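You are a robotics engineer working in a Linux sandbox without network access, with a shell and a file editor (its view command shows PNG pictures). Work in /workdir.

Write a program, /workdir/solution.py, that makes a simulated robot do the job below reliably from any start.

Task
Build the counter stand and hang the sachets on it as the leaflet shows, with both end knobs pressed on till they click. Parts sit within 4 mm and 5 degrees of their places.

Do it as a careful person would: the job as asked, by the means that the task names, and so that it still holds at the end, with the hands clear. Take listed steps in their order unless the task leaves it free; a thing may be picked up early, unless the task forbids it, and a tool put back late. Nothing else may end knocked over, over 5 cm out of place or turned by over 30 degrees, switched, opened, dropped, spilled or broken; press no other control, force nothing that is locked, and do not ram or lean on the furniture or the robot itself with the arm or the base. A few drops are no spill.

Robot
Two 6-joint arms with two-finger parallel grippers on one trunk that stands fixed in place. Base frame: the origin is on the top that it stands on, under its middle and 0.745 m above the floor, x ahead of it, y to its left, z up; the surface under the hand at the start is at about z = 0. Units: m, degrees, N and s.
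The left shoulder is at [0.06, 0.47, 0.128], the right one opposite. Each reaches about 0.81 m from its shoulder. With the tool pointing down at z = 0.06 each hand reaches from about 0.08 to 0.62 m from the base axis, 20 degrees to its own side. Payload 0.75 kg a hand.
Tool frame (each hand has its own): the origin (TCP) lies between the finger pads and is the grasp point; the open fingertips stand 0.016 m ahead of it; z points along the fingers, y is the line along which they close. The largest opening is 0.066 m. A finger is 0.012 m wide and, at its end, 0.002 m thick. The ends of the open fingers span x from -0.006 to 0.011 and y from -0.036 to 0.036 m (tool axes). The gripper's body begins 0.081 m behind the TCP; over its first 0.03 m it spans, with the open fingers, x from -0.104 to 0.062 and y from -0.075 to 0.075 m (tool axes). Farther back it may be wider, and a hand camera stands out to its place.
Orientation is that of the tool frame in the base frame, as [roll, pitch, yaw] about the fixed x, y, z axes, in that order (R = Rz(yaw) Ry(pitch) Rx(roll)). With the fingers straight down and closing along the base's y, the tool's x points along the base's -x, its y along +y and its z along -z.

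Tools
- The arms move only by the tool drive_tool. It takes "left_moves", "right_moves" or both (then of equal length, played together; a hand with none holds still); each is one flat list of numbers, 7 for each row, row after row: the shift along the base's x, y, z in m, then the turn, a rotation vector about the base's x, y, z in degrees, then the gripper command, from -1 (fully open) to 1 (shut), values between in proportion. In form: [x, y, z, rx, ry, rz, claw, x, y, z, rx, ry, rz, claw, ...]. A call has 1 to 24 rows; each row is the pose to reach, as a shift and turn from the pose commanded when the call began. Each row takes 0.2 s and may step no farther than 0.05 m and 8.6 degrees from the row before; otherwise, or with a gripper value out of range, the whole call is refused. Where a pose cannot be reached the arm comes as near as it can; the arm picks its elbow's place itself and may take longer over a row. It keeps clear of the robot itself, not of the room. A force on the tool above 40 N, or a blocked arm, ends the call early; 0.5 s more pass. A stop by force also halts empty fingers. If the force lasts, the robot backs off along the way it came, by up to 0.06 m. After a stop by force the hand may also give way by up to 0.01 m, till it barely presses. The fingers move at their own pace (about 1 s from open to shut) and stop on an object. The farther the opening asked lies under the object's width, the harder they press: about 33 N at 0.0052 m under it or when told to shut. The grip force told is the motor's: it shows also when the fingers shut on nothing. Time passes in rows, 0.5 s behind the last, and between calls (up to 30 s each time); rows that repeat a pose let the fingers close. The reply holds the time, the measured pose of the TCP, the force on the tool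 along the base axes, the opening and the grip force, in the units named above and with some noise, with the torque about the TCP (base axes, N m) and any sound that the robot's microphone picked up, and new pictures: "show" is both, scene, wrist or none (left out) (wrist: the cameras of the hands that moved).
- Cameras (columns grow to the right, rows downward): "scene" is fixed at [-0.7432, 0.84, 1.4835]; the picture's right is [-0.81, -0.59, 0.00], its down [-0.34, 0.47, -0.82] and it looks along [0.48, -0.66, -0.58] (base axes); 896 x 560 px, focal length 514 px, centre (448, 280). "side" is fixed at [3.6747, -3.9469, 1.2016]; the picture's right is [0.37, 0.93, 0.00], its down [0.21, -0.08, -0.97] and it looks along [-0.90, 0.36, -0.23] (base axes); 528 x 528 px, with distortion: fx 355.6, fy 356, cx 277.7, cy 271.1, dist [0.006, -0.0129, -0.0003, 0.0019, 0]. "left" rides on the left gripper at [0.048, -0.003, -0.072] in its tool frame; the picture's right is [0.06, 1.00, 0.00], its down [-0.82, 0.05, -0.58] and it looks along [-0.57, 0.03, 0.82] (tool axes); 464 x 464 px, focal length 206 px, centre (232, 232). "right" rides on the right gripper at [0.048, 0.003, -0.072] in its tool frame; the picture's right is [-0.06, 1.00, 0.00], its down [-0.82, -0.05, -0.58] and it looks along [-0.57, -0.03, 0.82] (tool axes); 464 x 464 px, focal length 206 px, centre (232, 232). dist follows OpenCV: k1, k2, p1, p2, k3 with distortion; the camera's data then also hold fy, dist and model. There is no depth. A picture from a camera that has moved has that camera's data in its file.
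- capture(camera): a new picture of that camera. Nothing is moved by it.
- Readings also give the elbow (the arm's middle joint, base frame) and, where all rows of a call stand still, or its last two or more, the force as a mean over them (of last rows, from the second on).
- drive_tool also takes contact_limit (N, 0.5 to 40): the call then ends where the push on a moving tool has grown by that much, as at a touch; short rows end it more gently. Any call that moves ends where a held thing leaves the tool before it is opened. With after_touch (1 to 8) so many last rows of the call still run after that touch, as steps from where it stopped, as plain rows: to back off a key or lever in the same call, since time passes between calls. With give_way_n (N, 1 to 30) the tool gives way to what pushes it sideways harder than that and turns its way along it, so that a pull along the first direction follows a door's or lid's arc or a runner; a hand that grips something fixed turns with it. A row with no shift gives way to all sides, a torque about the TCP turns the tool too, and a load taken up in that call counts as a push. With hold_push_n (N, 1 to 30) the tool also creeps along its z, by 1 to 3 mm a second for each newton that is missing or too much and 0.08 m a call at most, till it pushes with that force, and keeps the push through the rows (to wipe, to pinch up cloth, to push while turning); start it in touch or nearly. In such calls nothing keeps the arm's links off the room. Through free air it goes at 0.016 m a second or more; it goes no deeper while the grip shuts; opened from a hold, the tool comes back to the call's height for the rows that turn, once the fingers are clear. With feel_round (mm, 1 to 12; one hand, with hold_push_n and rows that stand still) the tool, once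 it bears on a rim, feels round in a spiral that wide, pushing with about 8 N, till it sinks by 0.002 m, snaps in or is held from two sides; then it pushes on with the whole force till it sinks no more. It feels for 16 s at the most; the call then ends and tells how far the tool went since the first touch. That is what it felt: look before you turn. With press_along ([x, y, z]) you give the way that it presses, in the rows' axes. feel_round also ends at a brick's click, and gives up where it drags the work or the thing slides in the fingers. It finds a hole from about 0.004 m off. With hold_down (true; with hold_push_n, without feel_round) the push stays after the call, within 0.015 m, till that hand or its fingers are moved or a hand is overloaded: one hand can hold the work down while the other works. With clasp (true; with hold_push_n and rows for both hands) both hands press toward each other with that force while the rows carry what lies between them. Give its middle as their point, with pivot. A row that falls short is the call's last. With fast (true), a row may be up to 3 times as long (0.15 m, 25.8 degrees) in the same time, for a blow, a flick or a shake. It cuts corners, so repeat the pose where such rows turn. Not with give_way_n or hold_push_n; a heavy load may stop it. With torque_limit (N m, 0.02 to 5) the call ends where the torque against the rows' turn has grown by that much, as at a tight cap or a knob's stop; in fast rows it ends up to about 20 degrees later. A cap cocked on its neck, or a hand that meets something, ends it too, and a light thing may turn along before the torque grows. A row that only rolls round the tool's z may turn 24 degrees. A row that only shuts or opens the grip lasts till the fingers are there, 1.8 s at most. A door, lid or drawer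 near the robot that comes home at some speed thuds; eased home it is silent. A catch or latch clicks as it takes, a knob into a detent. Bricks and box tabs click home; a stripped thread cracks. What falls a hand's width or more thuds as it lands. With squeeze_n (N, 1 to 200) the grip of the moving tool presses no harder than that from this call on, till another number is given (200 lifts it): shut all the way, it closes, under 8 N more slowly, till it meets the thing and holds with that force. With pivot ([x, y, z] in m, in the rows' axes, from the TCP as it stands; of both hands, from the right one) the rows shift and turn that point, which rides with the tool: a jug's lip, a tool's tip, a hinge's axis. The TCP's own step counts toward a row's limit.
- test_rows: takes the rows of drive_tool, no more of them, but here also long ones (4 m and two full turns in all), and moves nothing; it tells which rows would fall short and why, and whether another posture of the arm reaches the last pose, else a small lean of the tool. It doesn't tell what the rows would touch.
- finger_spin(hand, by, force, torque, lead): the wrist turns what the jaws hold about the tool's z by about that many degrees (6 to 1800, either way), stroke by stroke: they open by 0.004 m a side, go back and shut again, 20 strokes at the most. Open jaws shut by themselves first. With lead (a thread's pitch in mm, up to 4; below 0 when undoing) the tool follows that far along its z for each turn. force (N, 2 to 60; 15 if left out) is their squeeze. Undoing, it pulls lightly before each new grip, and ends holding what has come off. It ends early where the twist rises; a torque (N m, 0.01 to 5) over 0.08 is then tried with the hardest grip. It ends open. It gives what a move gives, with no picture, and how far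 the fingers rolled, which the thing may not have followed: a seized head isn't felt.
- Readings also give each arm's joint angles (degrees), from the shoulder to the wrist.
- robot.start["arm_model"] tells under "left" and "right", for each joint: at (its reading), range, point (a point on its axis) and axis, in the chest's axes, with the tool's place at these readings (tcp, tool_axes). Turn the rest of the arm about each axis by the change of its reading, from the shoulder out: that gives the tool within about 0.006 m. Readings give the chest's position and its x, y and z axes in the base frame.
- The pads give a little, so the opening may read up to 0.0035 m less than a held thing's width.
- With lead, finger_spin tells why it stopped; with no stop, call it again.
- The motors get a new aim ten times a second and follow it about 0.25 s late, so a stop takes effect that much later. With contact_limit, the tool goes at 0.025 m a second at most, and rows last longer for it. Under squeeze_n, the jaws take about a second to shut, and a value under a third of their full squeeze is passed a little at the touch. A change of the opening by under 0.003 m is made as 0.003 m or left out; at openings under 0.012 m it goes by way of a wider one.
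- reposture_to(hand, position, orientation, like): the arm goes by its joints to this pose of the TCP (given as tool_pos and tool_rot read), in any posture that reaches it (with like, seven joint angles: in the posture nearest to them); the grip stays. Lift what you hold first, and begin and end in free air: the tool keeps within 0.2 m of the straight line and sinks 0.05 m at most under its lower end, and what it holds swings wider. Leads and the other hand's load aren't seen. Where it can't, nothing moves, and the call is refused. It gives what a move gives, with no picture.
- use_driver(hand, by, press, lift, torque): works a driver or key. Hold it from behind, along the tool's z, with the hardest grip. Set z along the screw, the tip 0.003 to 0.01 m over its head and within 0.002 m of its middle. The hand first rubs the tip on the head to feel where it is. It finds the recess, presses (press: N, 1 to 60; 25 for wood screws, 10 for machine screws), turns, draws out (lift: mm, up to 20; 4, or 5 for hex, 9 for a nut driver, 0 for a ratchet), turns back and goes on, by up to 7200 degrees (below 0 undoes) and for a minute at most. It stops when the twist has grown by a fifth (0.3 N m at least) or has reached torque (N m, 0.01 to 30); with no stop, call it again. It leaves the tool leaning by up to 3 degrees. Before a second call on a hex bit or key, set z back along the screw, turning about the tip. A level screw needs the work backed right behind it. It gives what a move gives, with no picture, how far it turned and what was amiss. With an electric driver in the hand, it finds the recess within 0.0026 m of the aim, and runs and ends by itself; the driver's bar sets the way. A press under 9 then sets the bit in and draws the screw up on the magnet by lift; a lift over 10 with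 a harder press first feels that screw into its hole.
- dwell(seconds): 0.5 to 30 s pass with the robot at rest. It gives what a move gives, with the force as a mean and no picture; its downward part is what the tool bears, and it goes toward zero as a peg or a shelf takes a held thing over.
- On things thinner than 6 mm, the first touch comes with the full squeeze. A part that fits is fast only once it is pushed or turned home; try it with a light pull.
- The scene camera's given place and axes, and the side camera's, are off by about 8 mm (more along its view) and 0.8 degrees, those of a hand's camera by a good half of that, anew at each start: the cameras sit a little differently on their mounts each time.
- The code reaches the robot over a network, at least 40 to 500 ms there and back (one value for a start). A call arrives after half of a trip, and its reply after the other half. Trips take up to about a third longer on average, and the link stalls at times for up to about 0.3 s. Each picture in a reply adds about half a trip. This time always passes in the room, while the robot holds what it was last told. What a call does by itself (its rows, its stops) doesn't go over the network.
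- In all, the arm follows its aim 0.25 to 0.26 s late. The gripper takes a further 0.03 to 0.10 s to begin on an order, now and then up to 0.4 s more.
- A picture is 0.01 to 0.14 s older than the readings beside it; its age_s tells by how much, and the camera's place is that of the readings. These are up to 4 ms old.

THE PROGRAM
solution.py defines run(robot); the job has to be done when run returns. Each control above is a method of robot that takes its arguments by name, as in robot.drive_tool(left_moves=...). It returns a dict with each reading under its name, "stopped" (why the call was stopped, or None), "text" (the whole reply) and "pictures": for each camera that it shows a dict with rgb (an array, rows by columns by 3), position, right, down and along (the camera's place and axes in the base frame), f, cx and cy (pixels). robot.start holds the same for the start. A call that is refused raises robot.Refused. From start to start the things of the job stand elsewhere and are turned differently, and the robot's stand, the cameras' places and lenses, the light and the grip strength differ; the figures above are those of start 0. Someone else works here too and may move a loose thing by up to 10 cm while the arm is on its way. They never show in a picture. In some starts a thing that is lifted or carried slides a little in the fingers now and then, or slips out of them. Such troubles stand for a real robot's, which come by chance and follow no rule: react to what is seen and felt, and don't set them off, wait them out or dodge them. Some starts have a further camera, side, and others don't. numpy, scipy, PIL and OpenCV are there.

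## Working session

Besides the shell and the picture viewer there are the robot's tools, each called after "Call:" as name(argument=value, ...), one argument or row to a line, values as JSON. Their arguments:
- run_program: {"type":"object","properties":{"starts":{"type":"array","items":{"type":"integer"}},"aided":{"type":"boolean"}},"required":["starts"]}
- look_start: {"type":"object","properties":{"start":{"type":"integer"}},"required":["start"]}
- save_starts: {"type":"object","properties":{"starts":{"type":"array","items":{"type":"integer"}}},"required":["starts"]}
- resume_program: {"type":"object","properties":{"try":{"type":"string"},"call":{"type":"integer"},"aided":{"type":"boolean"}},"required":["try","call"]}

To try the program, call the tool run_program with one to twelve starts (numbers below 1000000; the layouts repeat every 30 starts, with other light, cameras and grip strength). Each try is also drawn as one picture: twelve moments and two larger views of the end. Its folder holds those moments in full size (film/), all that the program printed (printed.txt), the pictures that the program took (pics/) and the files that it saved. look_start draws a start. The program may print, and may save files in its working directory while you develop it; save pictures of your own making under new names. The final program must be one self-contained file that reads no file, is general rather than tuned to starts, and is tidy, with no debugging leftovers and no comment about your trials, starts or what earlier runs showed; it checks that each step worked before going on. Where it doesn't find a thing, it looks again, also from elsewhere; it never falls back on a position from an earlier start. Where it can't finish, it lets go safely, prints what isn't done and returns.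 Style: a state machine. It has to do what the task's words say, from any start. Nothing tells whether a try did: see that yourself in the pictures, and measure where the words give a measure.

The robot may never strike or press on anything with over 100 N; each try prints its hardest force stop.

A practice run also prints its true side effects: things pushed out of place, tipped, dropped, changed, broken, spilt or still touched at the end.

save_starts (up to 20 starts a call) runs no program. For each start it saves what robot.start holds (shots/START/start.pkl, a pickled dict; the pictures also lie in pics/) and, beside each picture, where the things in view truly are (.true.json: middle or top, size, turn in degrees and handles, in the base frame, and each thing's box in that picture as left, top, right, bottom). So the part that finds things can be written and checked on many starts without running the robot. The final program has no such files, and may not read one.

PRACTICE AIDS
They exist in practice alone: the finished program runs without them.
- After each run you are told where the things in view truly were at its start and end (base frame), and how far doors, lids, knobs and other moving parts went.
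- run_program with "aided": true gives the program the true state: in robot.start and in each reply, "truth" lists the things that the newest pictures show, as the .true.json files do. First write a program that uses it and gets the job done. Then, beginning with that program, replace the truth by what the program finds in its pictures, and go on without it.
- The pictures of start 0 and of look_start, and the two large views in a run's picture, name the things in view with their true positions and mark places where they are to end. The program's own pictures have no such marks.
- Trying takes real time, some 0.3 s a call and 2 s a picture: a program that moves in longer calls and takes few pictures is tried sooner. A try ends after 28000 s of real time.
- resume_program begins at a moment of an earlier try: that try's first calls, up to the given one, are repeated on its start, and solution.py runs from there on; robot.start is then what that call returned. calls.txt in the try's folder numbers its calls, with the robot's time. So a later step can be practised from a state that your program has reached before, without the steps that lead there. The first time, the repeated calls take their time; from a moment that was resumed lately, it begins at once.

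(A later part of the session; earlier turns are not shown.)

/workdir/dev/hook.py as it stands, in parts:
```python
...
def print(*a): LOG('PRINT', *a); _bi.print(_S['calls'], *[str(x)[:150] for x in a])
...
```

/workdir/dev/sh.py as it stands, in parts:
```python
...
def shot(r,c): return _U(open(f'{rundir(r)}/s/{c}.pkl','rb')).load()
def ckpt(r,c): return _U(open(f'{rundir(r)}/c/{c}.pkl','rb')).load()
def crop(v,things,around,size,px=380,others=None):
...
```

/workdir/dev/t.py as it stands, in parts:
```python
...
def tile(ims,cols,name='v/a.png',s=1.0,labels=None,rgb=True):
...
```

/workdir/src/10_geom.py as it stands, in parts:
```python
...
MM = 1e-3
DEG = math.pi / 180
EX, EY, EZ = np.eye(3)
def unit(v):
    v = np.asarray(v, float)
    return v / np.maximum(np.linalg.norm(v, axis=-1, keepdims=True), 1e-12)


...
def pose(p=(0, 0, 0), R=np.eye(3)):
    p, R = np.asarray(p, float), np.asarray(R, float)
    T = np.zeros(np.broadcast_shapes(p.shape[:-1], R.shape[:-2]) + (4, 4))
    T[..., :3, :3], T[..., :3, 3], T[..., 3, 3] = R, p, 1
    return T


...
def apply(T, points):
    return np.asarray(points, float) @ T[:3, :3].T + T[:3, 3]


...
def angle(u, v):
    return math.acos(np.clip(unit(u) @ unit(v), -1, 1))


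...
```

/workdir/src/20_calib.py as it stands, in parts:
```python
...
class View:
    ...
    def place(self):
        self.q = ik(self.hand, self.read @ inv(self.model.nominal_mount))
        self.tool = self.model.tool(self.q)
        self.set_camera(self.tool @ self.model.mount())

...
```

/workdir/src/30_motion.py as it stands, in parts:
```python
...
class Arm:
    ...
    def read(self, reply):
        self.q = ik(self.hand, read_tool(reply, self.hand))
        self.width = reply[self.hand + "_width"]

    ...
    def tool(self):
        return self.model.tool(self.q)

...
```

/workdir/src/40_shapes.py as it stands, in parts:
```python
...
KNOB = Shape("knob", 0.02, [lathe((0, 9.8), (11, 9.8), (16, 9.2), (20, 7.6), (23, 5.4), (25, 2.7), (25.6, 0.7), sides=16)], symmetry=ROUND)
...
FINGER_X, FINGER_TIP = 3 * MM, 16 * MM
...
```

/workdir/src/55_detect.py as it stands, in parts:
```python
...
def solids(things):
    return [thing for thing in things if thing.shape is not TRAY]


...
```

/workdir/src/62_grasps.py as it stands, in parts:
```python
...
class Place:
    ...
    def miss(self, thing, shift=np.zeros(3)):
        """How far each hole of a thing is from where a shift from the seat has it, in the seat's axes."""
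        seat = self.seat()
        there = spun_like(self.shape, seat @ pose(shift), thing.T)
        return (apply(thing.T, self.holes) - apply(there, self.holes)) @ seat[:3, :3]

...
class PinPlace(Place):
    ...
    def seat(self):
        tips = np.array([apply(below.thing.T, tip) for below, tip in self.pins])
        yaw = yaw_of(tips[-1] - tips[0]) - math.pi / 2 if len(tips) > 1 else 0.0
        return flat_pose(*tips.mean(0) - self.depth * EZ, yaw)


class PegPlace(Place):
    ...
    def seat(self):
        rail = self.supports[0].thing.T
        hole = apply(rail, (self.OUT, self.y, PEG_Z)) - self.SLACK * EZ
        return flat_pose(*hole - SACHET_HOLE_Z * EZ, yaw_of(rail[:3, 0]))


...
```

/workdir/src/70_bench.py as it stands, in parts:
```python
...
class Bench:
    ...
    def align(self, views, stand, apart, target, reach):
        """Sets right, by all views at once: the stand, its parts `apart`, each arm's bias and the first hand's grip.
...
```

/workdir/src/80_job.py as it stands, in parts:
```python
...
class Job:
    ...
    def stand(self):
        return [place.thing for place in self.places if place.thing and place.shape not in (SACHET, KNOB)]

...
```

View /workdir/v/b.png

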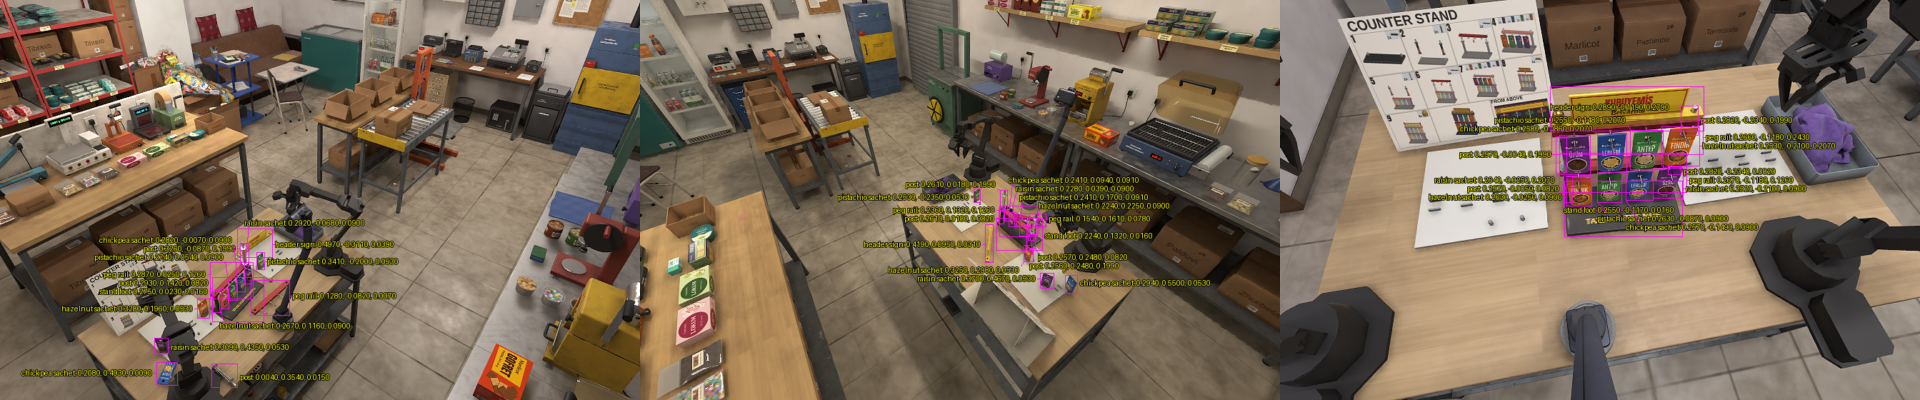

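```bash
cd /workdir && cat > /tmp/t4.py <<'P'
exec(open('/workdir/dev/sh.py').read().split('if __name__')[0])
ims=[];lab=[]
def add(r,c,size,around=None,ks=None,th=True):
    D=shot(r,c)
    for k,v in enumerate(D['views']):
        if ks is None or k in ks: ims.append(crop(v,[t for t in solids(D['things']) if not t.lost]*th,D['target'] if around is None else around,size,300)); lab.append('%s %s'%(c,k))
for c in (490,505,513,515): add('032_51',c,0.12)
add('032_52',1058,0.04); add('032_52',1068,0.04)
c=min(int(os.path.basename(f)[:-4]) for f in glob.glob('runs/032_start70/s/*.pkl') if int(os.path.basename(f)[:-4])>459)
add('032_70',c,0.2,(0.17,0.15,0.08),range(4),False)
tile(ims,5,labels=lab)
P
python /tmp/t4.py; awk '$1>=445 && $1<=500' runs/032_start70/log.txt | grep -v "choose\|  saw\|aligned\|base " | cut -c1-130 | grep "rail\|==\|grip\|REPLY"; awk '$1>=1053 && $1<=1073' runs/032_start52/log.txt | cut -c1-120 | grep -v choose
```

```text
447 801 sight red rail 0.69 83 0.98 [0.4 1.1 -0.2] 0.35
447 801 == pick left red rail step 6, red rail lean 15 cost 0.37
451 815 sight red rail 0.79 79 1.00 [-1.1 -0.0 1.4] 0.15
453 817 sight red rail 0.86 75 1.00 [-0.1 0.0 0.2] 0.07
456 824 grip 29.50 30.00 [0.2 -0.2 0.9]
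458 826 sight red rail 0.86 61 0.98 [-0.3 0.1 -0.5] 0.60
458 826 == bring
459 832 REPLY drive_tool stopped in row 23 (left hand): the held thing left the tool; the commanded pose is now the measured one
459 832 == recover
460 834 == search
471 858 find red rail 0.13 [172.5 85.0 21.3] 0.62
471 858 find red rail 0.13 [171.7 88.5 22.0] 0.47
471 858 sight red rail 0.09 51 0.04 [-6.8 0.9 -0.7] 0.05
471 858 == search
1053 1909 == check
1053 1909 == pick right gold knob step 9, gold knob lean 7 cost 0.44
1056 1918 sight gold knob 0.77 19 0.84 [0.3 0.2 -0.3] 0.41
1058 1920 sight gold knob 0.63 20 0.97 [0.1 -0.0 -0.1] 0.15
1063 1930 PRINT Trouble: the right hand does not get to the gold knob
1063 1930 == recover
1063 1930 == pick right gold knob step 9, gold knob lean 0 cost 0.28
1066 1937 sight gold knob 0.74 20 0.94 [1.6 1.0 -0.2] 0.30
1068 1939 sight gold knob 0.69 26 0.92 [0.3 0.1 -0.5] 0.43
1073 1948 PRINT Trouble: the right hand does not get to the gold knob
1073 1948 == recover
1073 1948 == pick right gold knob step 9, gold knob lean 0 cost 0.27
```

View /workdir/v/a.png

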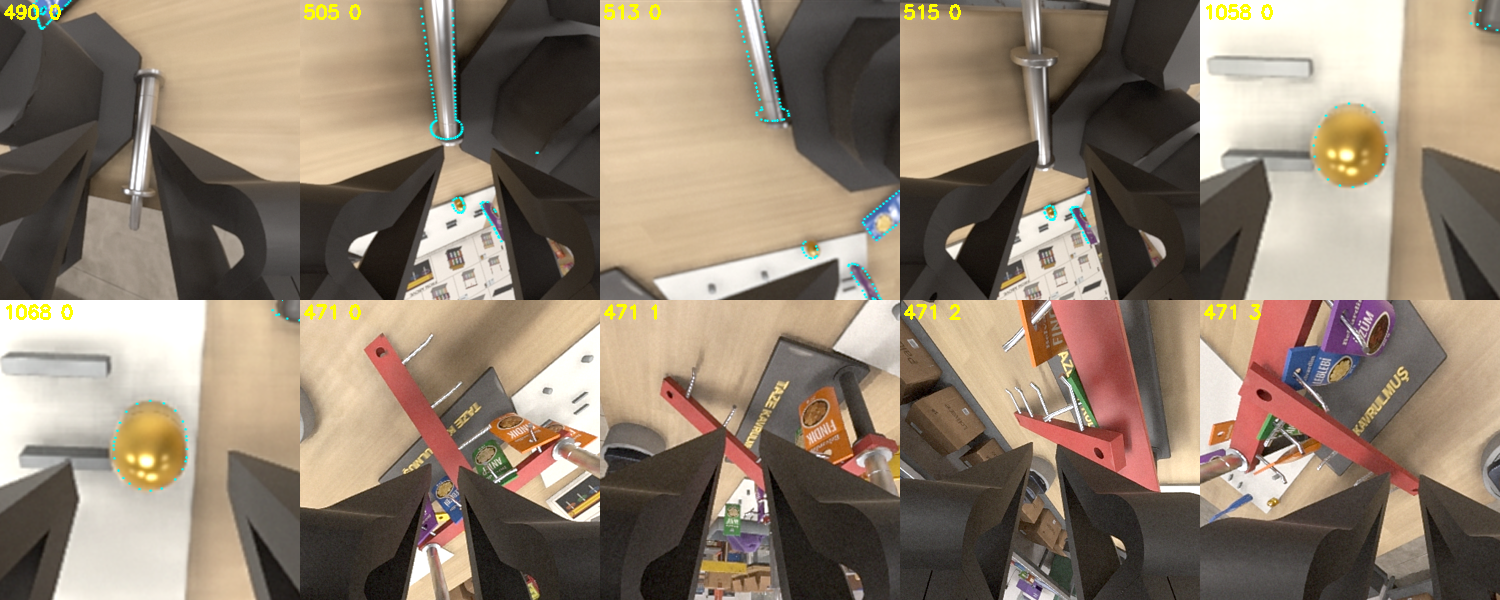

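```bash
cd /workdir && sed -n '1,125p' src/60_room.py; sed -n '48,135p' src/62_grasps.py; sed -n '1,32p' src/55_detect.py
```

```text
# ----------------------------------------------------------------------------
# Keeping clear.  An arm is a set of balls, everything else a cloud of points.
# ----------------------------------------------------------------------------
def finger_balls():
    """Balls (x, y, z, radius) of the finger on the +y side, its pad at y = 0."""
    heights, halves, thicknesses = np.array(FINGER[::-1], float).T
    balls = []
    for z in (13.5, 8, 2, -5, -13, -23, -35, -50, -67):
        half, radius = np.interp(z, heights, halves), max(np.interp(z, heights, thicknesses) / 2, 1.5)
        balls += [(FINGER_X / MM + x, radius, z, radius) for x in np.linspace(radius - half, half - radius, 3)]
    return np.array(balls) * MM


FINGER_BALLS = finger_balls()
BODY_BALLS = np.array([(x, y, -90, 18) for x in (-9, 9) for y in np.linspace(-62, 62, 7)]
                      + [(x, 0, -120, 33) for x in (-5, -30, -55, -77, -98)]
                      + [(x, 0, -86, 19) for x in (32, 50)]
                      + [(0, 0, z, 46) for z in (-160, -185, -210)]) * MM
LINK_RADIUS = 0.045
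ROAM = np.array([30, 30, 30, 25, 30, 40]) * DEG     # how far a random path may stray beyond its ends
SPHERE = unit(box(*[(-1, 0, 1)] * 3)[np.arange(27) != 13])
ROBOT_BODY = [rod((0, 0, 0), (0, 0, 0.09), 0.05), rod((0, 0, 0.09), (-0.16, 0, 0.58), 0.03),
              *[rod(shoulder * (1, 1, 0), shoulder + 0.012 * EZ, 0.062) for shoulder in SHOULDER.values()],
              *[box((-0.04, 0.162), (side * 0.368, side * 0.66), (0, 0.092)) for side in (1, -1)]]     # what the arms won't enter
MAST_PLANES = [hull_planes(piece) for piece in ROBOT_BODY[:2]]


def hand_balls(opening):
    finger = FINGER_BALLS + (0, opening / 2, 0, 0)
    return np.vstack([finger, finger * (1, -1, 1, 1), BODY_BALLS])


def arm_balls(arm, q, opening, laden):
    """Centres and radii of the balls of an arm at a stack of joint vectors."""
    balls = hand_balls(opening)
    if laden and arm.held:
        points = apply(arm.grip, thinned(arm.held.shape.cloud, 12 * MM))
        balls = np.vstack([balls, np.column_stack([points, np.full(len(points), 2 * MM)])])
    elbow, wrist, tool = arm.model.limbs(q)
    along = np.linspace(0, 1, 7)[:, None]
    links = np.concatenate([elbow[:, None] + along * (wrist - elbow)[:, None],
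                            elbow[:, None] + along[1:3] * (SHOULDER[arm.hand] - elbow)[:, None]], 1)
    centres = balls[:, :3] @ tool[:, :3, :3].swapaxes(1, 2) + tool[:, None, :3, 3]
    return np.concatenate([centres, links], 1), np.r_[balls[:, 3], np.full(links.shape[1], LINK_RADIUS)]


def arm_cloud(arm, q, opening):
    centres, radii = arm_balls(arm, np.atleast_2d(q), opening, True)
    return thinned((centres[:, :, None] + (radii[:, None, None] + 5 * MM) * SPHERE).reshape(-1, 3), 5 * MM)


def strain(q):
    """How awkward postures are; infinite out of reach."""
    room = np.minimum(q - JOINT_LOW, JOINT_HIGH - q)
    cost = (np.sum(np.maximum(1 - room / (22 * DEG), 0) ** 2, -1) + 2 * np.maximum(1 - q[..., 4] / (30 * DEG), 0) ** 2
            + 0.12 * q[..., 3] ** 2 + 0.04 * q[..., 5] ** 2)
    return np.where((room.min(-1) > 2 * DEG) & (q[..., 4] > 10 * DEG), cost, np.inf)


class Room:
    """What one arm has to keep clear of."""
    FAR = 0.09

    def __init__(self, arm, clouds, ground=np.full(ROBOT_FEET.shape, -1.0)):
        self.arm, self.ground, self.tree = arm, ground, cKDTree(np.vstack(clouds), balanced_tree=False)

    def gaps(self, q, opening, laden=False):
        """The least clearance of the arm at each of a stack of joint vectors."""
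        centres, radii = arm_balls(self.arm, q, opening, laden)
        near = np.minimum(self.tree.query(centres, eps=0.1, distance_upper_bound=self.FAR)[0], self.FAR)
        above = centres[..., 2] - on_map(self.ground, centres) + 6 * MM
        return (np.minimum(near, above) - radii).min(-1)

    def costs(self, tools, opening, wanted=7 * MM, least=0.0):
        """How ill the hand fits each row of tool poses; infinite where it does not."""
        q = self.arm.model.rough_joints(tools)
        cost = strain(q).max(-1)
        fits = np.isfinite(cost) & (np.ptp(q, axis=-2).max(-1) < 150 * DEG)
        gaps = np.zeros(cost.shape)
        if fits.any():
            gaps[fits] = self.gaps(q[fits].reshape(-1, 6), opening).reshape(-1, q.shape[-2]).min(1)
        return np.where(gaps > least, cost + 3 * np.maximum(1 - gaps / wanted, 0) ** 2, np.inf)

    def exits(self, q, opening):
        """Straight ways out from a posture, each with the clearance at its end."""
        T = self.arm.model.tool(q)
        home = unit((SHOULDER[self.arm.hand] - T[:3, 3]) * (1, 1, 0))
        found = [(q[None], self.gaps(q[None], opening, True)[0])]
        for way in (EZ, unit(EZ + home), -T[:3, 2], unit(0.4 * EZ + home), unit(0.5 * EZ - EX)):
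            path = self.arm.model.joints(pose(T[:3, 3] + np.outer(np.arange(21) * 0.01, way), T[:3, :3]))
            path = path[:np.argmin(np.r_[True, np.isfinite(strain(path[1:])), False])]
            path[0] = q
            gaps = self.gaps(path, opening, True)
            free = np.minimum.accumulate(gaps) > min(gaps[0] - 2 * MM, 8 * MM)
            found += [(path[:n + 1], gaps[n]) for n in (3, 6, 10, 15, 20) if n < len(path) and free[n]]
        return found

    def reach(self, a, b, opening, margin):
        """How far the joints can go from a straight toward b."""
        path = divided([a, b], 2.5 * DEG)
        for first in range(1, len(path), 6):
            blocked = self.gaps(path[first:first + 6], opening, True) <= margin
            if blocked.any():
                return path[first + blocked.argmax() - 1]
        return b

    def grown(self, starts, goals, opening, margin):
        """The corners of a clear path from one of the starts to one of the goals, found by two random trees."""
        ends, draw = np.array([*starts, *goals, rest_joints(self.arm)]), np.random.default_rng(0)
        low = np.maximum(ends.min(0) - ROAM, np.minimum(ends.min(0), JOINT_LOW + (0, 0, 0, 0, 130 * DEG, 0)))
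        high = np.minimum(ends.max(0) + ROAM, np.maximum(ends.max(0), JOINT_HIGH - (0, 0, 30 * DEG, 0, 10 * DEG, 0)))
        trees = [[[q] for q in starts], [[q] for q in goals]]       # each node is the list of corners from its root
        for turn in range(500):
            aim, tips = draw.uniform(low, high), {}
            for side in (turn % 2, 1 - turn % 2):
                branch = trees[side][joint_length(np.array([node[-1] for node in trees[side]]), aim).argmin()]
                tip = self.reach(branch[-1], aim, opening, margin)
                tips[side], met, aim = branch + [tip], tip is aim, tip
                if joint_length(branch[-1], tip) > 4 * DEG:
                    trees[side].append(tips[side])
            if met:
                corners = tips[0] + tips[1][-2::-1]
                kept = [0]
                while kept[-1] < len(corners) - 1:
                    kept.append(next(k for k in range(len(corners) - 1, kept[-1], -1) if k == kept[-1] + 1
def underhand(shape, grasp):
    """Whether a finger is under the thing when that is upright, so that it is let go once it is on its pins."""
    return shape is HEADER and grasp.lying


def stances(shape, T):
    """The poses in which a thing is just the same; when it lies, its x points down."""
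    if T[2, 2] > math.cos(40 * DEG):
        count = shape.symmetry or 24
        return T @ pose(R=axis_rot(2, np.arange(count) * 2 * math.pi / count))
    if shape.symmetry == ROUND:
        return pose(T[:3, 3], frame(T[:3, 2], -EZ))[None]
    return (T @ flat_pose(0, 0, 0, math.pi * (T[2, 0] > 0 and shape.symmetry == 2)))[None]


def spun_like(shape, T, like):
    """Of the poses in which a thing is just the same, the one nearest to another."""
    if shape.symmetry == ROUND:
        return pose(T[:3, 3], frame(T[:3, 2], like[:3, 0]))
    return T @ flat_pose(0, 0, 0, math.pi * (T[:3, 1] @ like[:3, 1] < 0 and shape.symmetry == 2))


class Place:
    """Where a thing belongs.  Its way in is given as shifts from the seat: ready, poised, the stages of the entry, onward."""

    def __init__(self, step, shape, colour, y=0.0):
        self.step, self.shape, self.colour, self.y, self.thing = step, shape, colour, y, None

    def __str__(self):
        return "step %d, %s %s" % (self.step, self.colour, self.shape.kind)

    def takes(self, thing):
        return (thing.shape, thing.colour) == (self.shape, self.colour)

    def miss(self, thing, shift=np.zeros(3)):
        """How far each hole of a thing is from where a shift from the seat has it, in the seat's axes."""
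        seat = self.seat()
        there = spun_like(self.shape, seat @ pose(shift), thing.T)
        return (apply(thing.T, self.holes) - apply(there, self.holes)) @ seat[:3, :3]

    def holds(self, thing):
        """Whether the thing sits here well enough."""
        seat = self.seat()
        miss, turn = np.abs(self.miss(thing)).max(0), gap(spun_like(self.shape, seat, thing.T), thing.T)[1]
        return miss[self.along] < (7 if self.shape is POST else 3.2) * MM and miss.max() < 7 * MM and turn < 4.2 * DEG

    def admit(self, thing):
        """Takes a thing for placed; a post or a knob is hard to see well, but can only rest at the seat's height."""
        seat = self.seat()
        self.thing, thing.T = thing, seat if self.shape is KNOB else spun_like(self.shape, thing.T, seat)
        if self.shape is POST:
            thing.T[2, 3] = seat[2, 3]

    def way_out(self, thing):
        """The shifts from the seat by which a thing leaves; none if it is not on the pins or the peg."""
        miss, way = self.miss(thing).mean(0), [self.ready, self.poised, *itertools.chain(*self.entry), *self.onward[:-1]]
        near = norm(np.delete(miss, self.along)) < 14 * MM and miss[self.along] > -20 * MM and thing.upright
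        return [shift for shift in way[::-1] if near and shift[self.along] > miss[self.along] - MM]


class PinPlace(Place):
    """On one or two pins, given as (place below, tip of its pin); the seat is `depth` under the tips."""
    along, play = 2, 1.0 * MM       # the axis of the way in, and how well the holes are to be lined up across it

    def __init__(self, step, shape, colour, pins, depth):
        super().__init__(step, shape, colour, np.mean([below.y + tip[1] for below, tip in pins]))
        self.pins, self.supports = pins, list(dict.fromkeys(below for below, _ in pins))
        self.holes = np.array([(0, below.y + tip[1] - self.y, 0) for below, tip in pins])
        self.ready, self.poised = (depth + 14 * MM) * EZ, (depth + 4 * MM) * EZ
        self.entry = [[(depth - sunk) * EZ] for sunk in (7 * MM, 15 * MM) if sunk < depth - 5 * MM] or [[1.5 * MM * EZ]]
        self.onward = [-1.5 * MM * EZ]
        self.depth = depth

    def seat(self):
        tips = np.array([apply(below.thing.T, tip) for below, tip in self.pins])
        yaw = yaw_of(tips[-1] - tips[0]) - math.pi / 2 if len(tips) > 1 else 0.0
        return flat_pose(*tips.mean(0) - self.depth * EZ, yaw)


class PegPlace(Place):
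    """On a peg of a rail."""
    OUT, SLACK = 32 * MM, HOLE_RADIUS - PEG_RADIUS
    along, play = 0, 1.6 * MM

    def __init__(self, step, colour, rail, y):
        super().__init__(step, SACHET, colour, y)
        self.supports, self.holes = [rail], np.array([SACHET_HOLE_Z * EZ])
        self.ready, self.poised, *way = [np.array([x - self.OUT, 0, z - PEG_Z + self.SLACK]) for x, z in np.array(
# ----------------------------------------------------------------------------
# Finding things.  The views vote on the paint of each cell above the bench;
# shapes are tried on the votes, and the likely ones are fitted to the edges.
# ----------------------------------------------------------------------------
CELL, LEVEL, PAD = 4 * MM, 7 * MM, 64
GRID_LOW, GRID_SIZE = np.array([-0.06, -0.72, 0.003]), np.array([186, 361, 22])
VOTED = ("red", "orange", "yellow", "green", "blue", "purple", "black", "grey", "chrome", "white", "wood")
KIT = ((TRAY, "white", 2), (FOOT, "grey", 1), (RAIL, "red", 2), (HEADER, "yellow", 1),
       (SACHET, "orange", 2), (SACHET, "green", 2), (SACHET, "blue", 2), (SACHET, "purple", 2),
       (POST, "black", 2), (POST, "chrome", 2), (KNOB, "gold", 2))
RESTS = {TRAY: [0], FOOT: [0], RAIL: [0], HEADER: [0, 100], SACHET: [0, 91], POST: [0, 90], KNOB: [0, 90]}   # tilts


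def solids(things):
    return [thing for thing in things if thing.shape is not TRAY]


def clear_pixels(view, known=()):
    """Where the picture shows something below the camera that is neither a hand nor a known thing."""
    height, width = view.rgb.shape[:2]
    rays = view.rays(np.mgrid[0:width:8, 0:height:8].T.reshape(-1, 2) + 3.5)
    clear = (rays[:, 2] < -0.15) & ~hidden(view, view.eye + rays)
    clear = cv2.erode(clear.astype(np.uint8).reshape(math.ceil(height / 8), -1), np.ones((2, 2), np.uint8))
    clear = np.ascontiguousarray(np.kron(clear, np.ones((8, 8), np.uint8))[:height, :width])
    for thing in solids(known):
        for piece in thing.shape.pieces:
            pixels, depth = view.project(apply(thing.T, piece))
            if depth.min() > 0.02:
                hull = cv2.convexHull(np.rint(pixels).astype(np.int32))
                cv2.polylines(cv2.fillConvexPoly(clear, hull, 0), [hull], True, 0, 3)
    return clear
```

```bash
cd /workdir && sed -n '125,167p' src/60_room.py; grep -n "^FINGER" -A1 src/*.py | head; cat > /tmp/t5.py <<'P'
exec(open('/workdir/dev/sh.py').read().split('if __name__')[0])
L=[]
def LOG(*a):
    if a[0]=='  saw' and getattr(a[2],'shape',0) is KNOB: L.append('%s %.2f/%d'%(a[1],a[3],a[4]))
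for run in sorted(glob.glob('runs/032_*'))+sorted(glob.glob('runs/029_*')):
    lines=open(run+'/log.txt').read().split('\n')
    for i,l in enumerate(lines):
        if '== press' in l:
            c=int(l.split()[0]); job,name,_=ckpt(run[5:],c)
            sc=min([k for k in (int(os.path.basename(f)[:-4]) for f in glob.glob(run+'/s/*.pkl')) if k>c],default=0)
            if not sc: continue
            D=shot(run[5:],sc); V=D['views']
            if len(V)!=2 or sc>c+17: continue
            ca=job.carry; V=sorted(V,key=lambda v:v.hand!=ca.hand); arm=job.arms[ca.hand]; arm.held=None
            pushes=[x for x in lines[i:i+14] if ' push ' in x and int(x.split()[0])<sc]
            ca.thing.T=ca.place.seat()@pose(MM*EZ); L.clear()
            for v in V: v.screens=[]
            seen=job.bench.align(V,job.stand(),[ca.place.supports[0].thing,ca.thing],ca.thing.middle,1.0)
            tip=apply(V[0].tool,(FINGER_X,0,FINGER_TIP))-ca.thing.T[:3,3]; z=V[0].tool[:3,2]; f=unit(z*(1,1,0)+1e-9)
            print(run[5:8],run[14:],c,'lean',round(angle(z,-EZ)/DEG),'n',len(pushes),ca.thing in seen,L[-2:],'tip ahead %.1f side %.1f up %.1f'%(tip@f/MM,tip@np.cross(EZ,f)/MM,tip[2]/MM),'knob-seat',np.round(ca.place.miss(ca.thing)[0]/MM,1))
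P
python /tmp/t5.py
```

```text
                    kept.append(next(k for k in range(len(corners) - 1, kept[-1], -1) if k == kept[-1] + 1
                                     or self.reach(corners[kept[-1]], corners[k], opening, margin) is corners[k]))
                return np.array(corners)[kept]
        return None

    def route(self, start, goal, opening, thorough=True):
        """Joint paths, each with its clearance, that lead one after the other to the goal; None if there are none."""
        def lifted(q, by):
            return np.clip(q + by * DEG * np.array([0, -1, 0.3, 0, 0.5, 0]), JOINT_LOW, JOINT_HIGH)

        def legs(out, corners, back):
            parts = [out, *np.stack([corners[:-1], corners[1:]], 1), back[::-1]]
            return [(part, self.gaps(divided(part, 4 * DEG), opening, True).min()) for part in parts if len(part) > 1]

        ways, rest = [], rest_joints(self.arm)
        exits = self.exits(start, opening), self.exits(goal, opening)
        for (out, out_gap), (back, back_gap) in itertools.product(*exits):
            a, b = out[-1], back[-1]
            for via in ([], [lifted((a + b) / 2, 15)], [lifted(a, 20), lifted(b, 20)], [rest], [lifted(rest, 20)]):
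                corners = np.array([a, *via, b])
                cost = joint_length(corners[:-1], corners[1:]).sum() + 0.03 * (len(out) + len(back)) + 0.2 * len(via)
                ways.append((cost, min(out_gap, back_gap), out, corners, back))
        ways.sort(key=lambda way: way[0])
        for margin in (0.028, 0.018, 0.009, 0.005)[:3 + thorough]:
            for _, _, out, corners, back in [way for way in ways if way[1] > margin][:100]:
                path = divided(corners, 2.5 * DEG)
                if all(self.gaps(part, opening, True).min() > margin for part in (path[::5], path)):
                    return legs(out, corners, back)
            roots = [{path[-1].tobytes(): path for path, clearance in side if clearance > margin} for side in exits]
            if thorough and margin < 0.02 and all(roots):
                corners = self.grown(*([path[-1] for path in side.values()] for side in roots), opening, margin)
                if corners is not None:
                    return legs(roots[0][corners[0].tobytes()], corners, roots[1][corners[-1].tobytes()])
        return None


def joint_length(a, b):
    return np.abs(b - a) @ (1, 1, 1, 0.4, 0.5, 0.3)


def rest_joints(arm):
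    side = np.sign(SHOULDER[arm.hand][1])
    return ik(arm.hand, pose((0.26, 0.4 * side, 0.28), hand_axes(-20 * DEG * side)))
src/40_shapes.py:202:FINGER_X, FINGER_TIP = 3 * MM, 16 * MM
src/40_shapes.py:203:FINGER = ((15, 5, 1.5), (0, 8, 5.5), (-20, 15, 14), (-50, 30, 26), (-60, 33, 26), (-77, 22, 26))
src/40_shapes.py-204-HAND_BOXES = (((-22, 22), (-75, 75), (-102, -77)), ((-42, 18), (-24, 24), (-140, -102)),
--
src/40_shapes.py:207:FINGER_PLANES = [hull_planes(np.vstack([box((FINGER_X / MM - w, FINGER_X / MM + w), (0, side * t), [z]) for z, w, t in FINGER]) * MM)
src/40_shapes.py-208-                 for side in (1, -1)]
--
src/60_room.py:14:FINGER_BALLS = finger_balls()
src/60_room.py-15-BODY_BALLS = np.array([(x, y, -90, 18) for x in (-9, 9) for y in np.linspace(-62, 62, 7)]
032 52 863 lean 31 n 8 True ['r 0.37/30', 'l 0.44/16'] tip ahead -12.5 side -0.6 up -2.0 knob-seat [ 0.1 -0.3  3.2]
032 52 920 lean 18 n 8 True ['r 0.56/25', 'l 0.76/11'] tip ahead -13.4 side 1.8 up -0.9 knob-seat [ 0.4 -0.1  2.2]
032 52 1042 lean 23 n 2 True ['l 0.59/26', 'r 0.52/12'] tip ahead -7.9 side -4.3 up 22.3 knob-seat [-2.1  2.3  1.4]
032 53 735 lean 15 n 2 True ['r 0.60/24', 'l 0.25/22'] tip ahead -2.7 side 2.3 up 20.2 knob-seat [-2.2 -1.3  2.3]
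032 53 782 lean 1 n 4 True ['l 0.52/26', 'r 0.34/19'] tip ahead 2.9 side -1.1 up 24.4 knob-seat [-1.5 -0.6 -1.4]
032 54 671 lean 14 n 1 True ['r 0.40/32', 'l 0.38/12'] tip ahead -1.6 side -2.9 up 20.8 knob-seat [2.4 2.2 1.4]
032 54 710 lean 21 n 8 False ['r 0.03/32', 'l 0.06/17'] tip ahead -12.0 side -1.0 up 0.1 knob-seat [-1.4  0.8  1.4]
032 54 781 lean 24 n 8 True ['l 0.70/25', 'r 0.36/8'] tip ahead -14.8 side -1.8 up 4.4 knob-seat [ 0.5 -1.8  1. ]
032 54 853 lean 25 n 8 True ['l 0.71/24', 'r 0.38/10'] tip ahead -13.7 side 0.2 up 4.2 knob-seat [ 0.7 -0.7  1.3]
032 54 941 lean 15 n 4 True ['r 0.59/27', 'l 0.38/13'] tip ahead -2.8 side 0.5 up 21.0 knob-seat [-0.7  0.   0.7]
032 54 1006 lean 1 n 2 True ['l 0.55/27', 'r 0.29/18'] tip ahead -3.4 side -0.6 up 22.1 knob-seat [-1.4  1.1  2.2]
032 55 773 lean 14 n 5 True ['r 0.25/33', 'l 0.35/15'] tip ahead -3.8 side -0.2 up 22.1 knob-seat [-0.5 -0.8  1. ]
032 55 818 lean 1 n 3 True ['r 0.48/33', 'l 0.37/20'] tip ahead 0.4 side 1.4 up 19.8 knob-seat [-1.6  0.1  0.8]
032 56 784 lean 6 n 4 True ['r 0.41/28', 'l 0.21/20'] tip ahead -1.8 side -1.3 up 20.8 knob-seat [0.1 0.6 1.3]
032 56 823 lean 8 n 2 True ['l 0.56/23', 'r 0.52/15'] tip ahead -1.4 side -1.0 up 24.2 knob-seat [-1.3  0.8 -1.1]
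032 58 695 lean 13 n 2 True ['r 0.63/27', 'l 0.40/24'] tip ahead -4.4 side 4.5 up 22.5 knob-seat [-0.5  1.3  1.5]
032 58 740 lean 7 n 3 True ['l 0.78/23', 'r 0.41/15'] tip ahead -3.3 side 0.7 up 20.8 knob-seat [0.8 0.3 1.8]
032 59 601 lean 13 n 5 True ['r 0.76/16', 'l 0.34/19'] tip ahead -4.3 side 0.2 up 20.9 knob-seat [0.5 0.4 1.7]
032 59 651 lean 7 n 3 True ['l 0.63/27', 'r 0.45/15'] tip ahead -2.4 side -0.0 up 21.7 knob-seat [-0.5  0.8  1.6]
032 67 720 lean 5 n 1 True ['l 0.23/28', 'r 0.30/22'] tip ahead -1.0 side -2.0 up 21.2 knob-seat [-1.6  0.1  1.3]
032 67 774 lean 7 n 2 True ['r 0.40/32', 'l 0.26/20'] tip ahead -1.1 side 0.4 up 22.5 knob-seat [-0.1  0.2  0.9]
029 13 794 lean 14 n 4 True ['r 0.73/26', 'l 0.33/21'] tip ahead -5.0 side -0.5 up 21.8 knob-seat [-0.2  0.2  1.5]
029 14 737 lean 13 n 3 True ['r 0.60/26', 'l 0.30/23'] tip ahead -1.7 side 0.1 up 21.1 knob-seat [-0.1 -0.4  1.8]
029 14 770 lean 15 n 7 True ['l 0.61/26', 'r 0.21/24'] tip ahead -2.0 side 0.7 up 21.9 knob-seat [-1.3 -1.2  2. ]
029 14 811 lean 11 n 7 True ['l 0.52/27', 'r 0.28/23'] tip ahead -1.4 side -2.6 up 23.0 knob-seat [-3.4  1.9  0.6]
029 14 865 lean 21 n 7 True ['l 0.56/27', 'r 0.28/21'] tip ahead -2.8 side 0.9 up 21.1 knob-seat [-1.4 -1.2  2.1]
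029 15 685 lean 15 n 2 True ['r 0.73/26', 'l 0.28/23'] tip ahead -2.6 side 0.3 up 20.8 knob-seat [-0.7 -0.2  0.9]
029 15 722 lean 14 n 2 True ['l 0.61/25', 'r 0.29/26'] tip ahead 3.1 side -1.3 up 20.6 knob-seat [-2.   0.8  1.7]
029 18 681 lean 13 n 3 True ['r 0.73/26', 'l 0.32/20'] tip ahead -4.7 side 1.3 up 20.5 knob-seat [-1.9 -1.   1. ]
029 18 721 lean 10 n 7 True ['l 0.45/28', 'r 0.19/18'] tip ahead -3.2 side -0.7 up 18.3 knob-seat [-0.6  0.1  1.1]
029 20 683 lean 15 n 7 True ['r 0.47/31', 'l 0.42/13'] tip ahead -4.6 side 0.0 up 21.1 knob-seat [-0.7  0.6  1.2]
029 20 730 lean 13 n 7 True ['r 0.21/28', 'l 0.58/9'] tip ahead -6.2 side 0.1 up 21.3 knob-seat [-0.6 -0.7  1. ]
029 20 770 lean 12 n 4 True ['r 0.70/29', 'l 0.33/23'] tip ahead -3.1 side -0.5 up 21.4 knob-seat [0.5 0.3 1.4]
029 20 814 lean 2 n 3 True ['l 0.48/23', 'r 0.40/18'] tip ahead -0.7 side -2.3 up 22.1 knob-seat [-2.3  1.1  1. ]
```

```bash
cd /workdir; ls; wc -l src/*
```

```text
__pycache__
cache
dev
pics
runs
shots
solution.py
src
start0
v
   202 src/10_geom.py
   265 src/20_calib.py
   201 src/30_motion.py
   218 src/40_shapes.py
   263 src/50_fit.py
   322 src/55_detect.py
   167 src/60_room.py
   157 src/62_grasps.py
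   288 src/65_plan.py
   255 src/70_bench.py
   520 src/80_job.py
  2858 total
```

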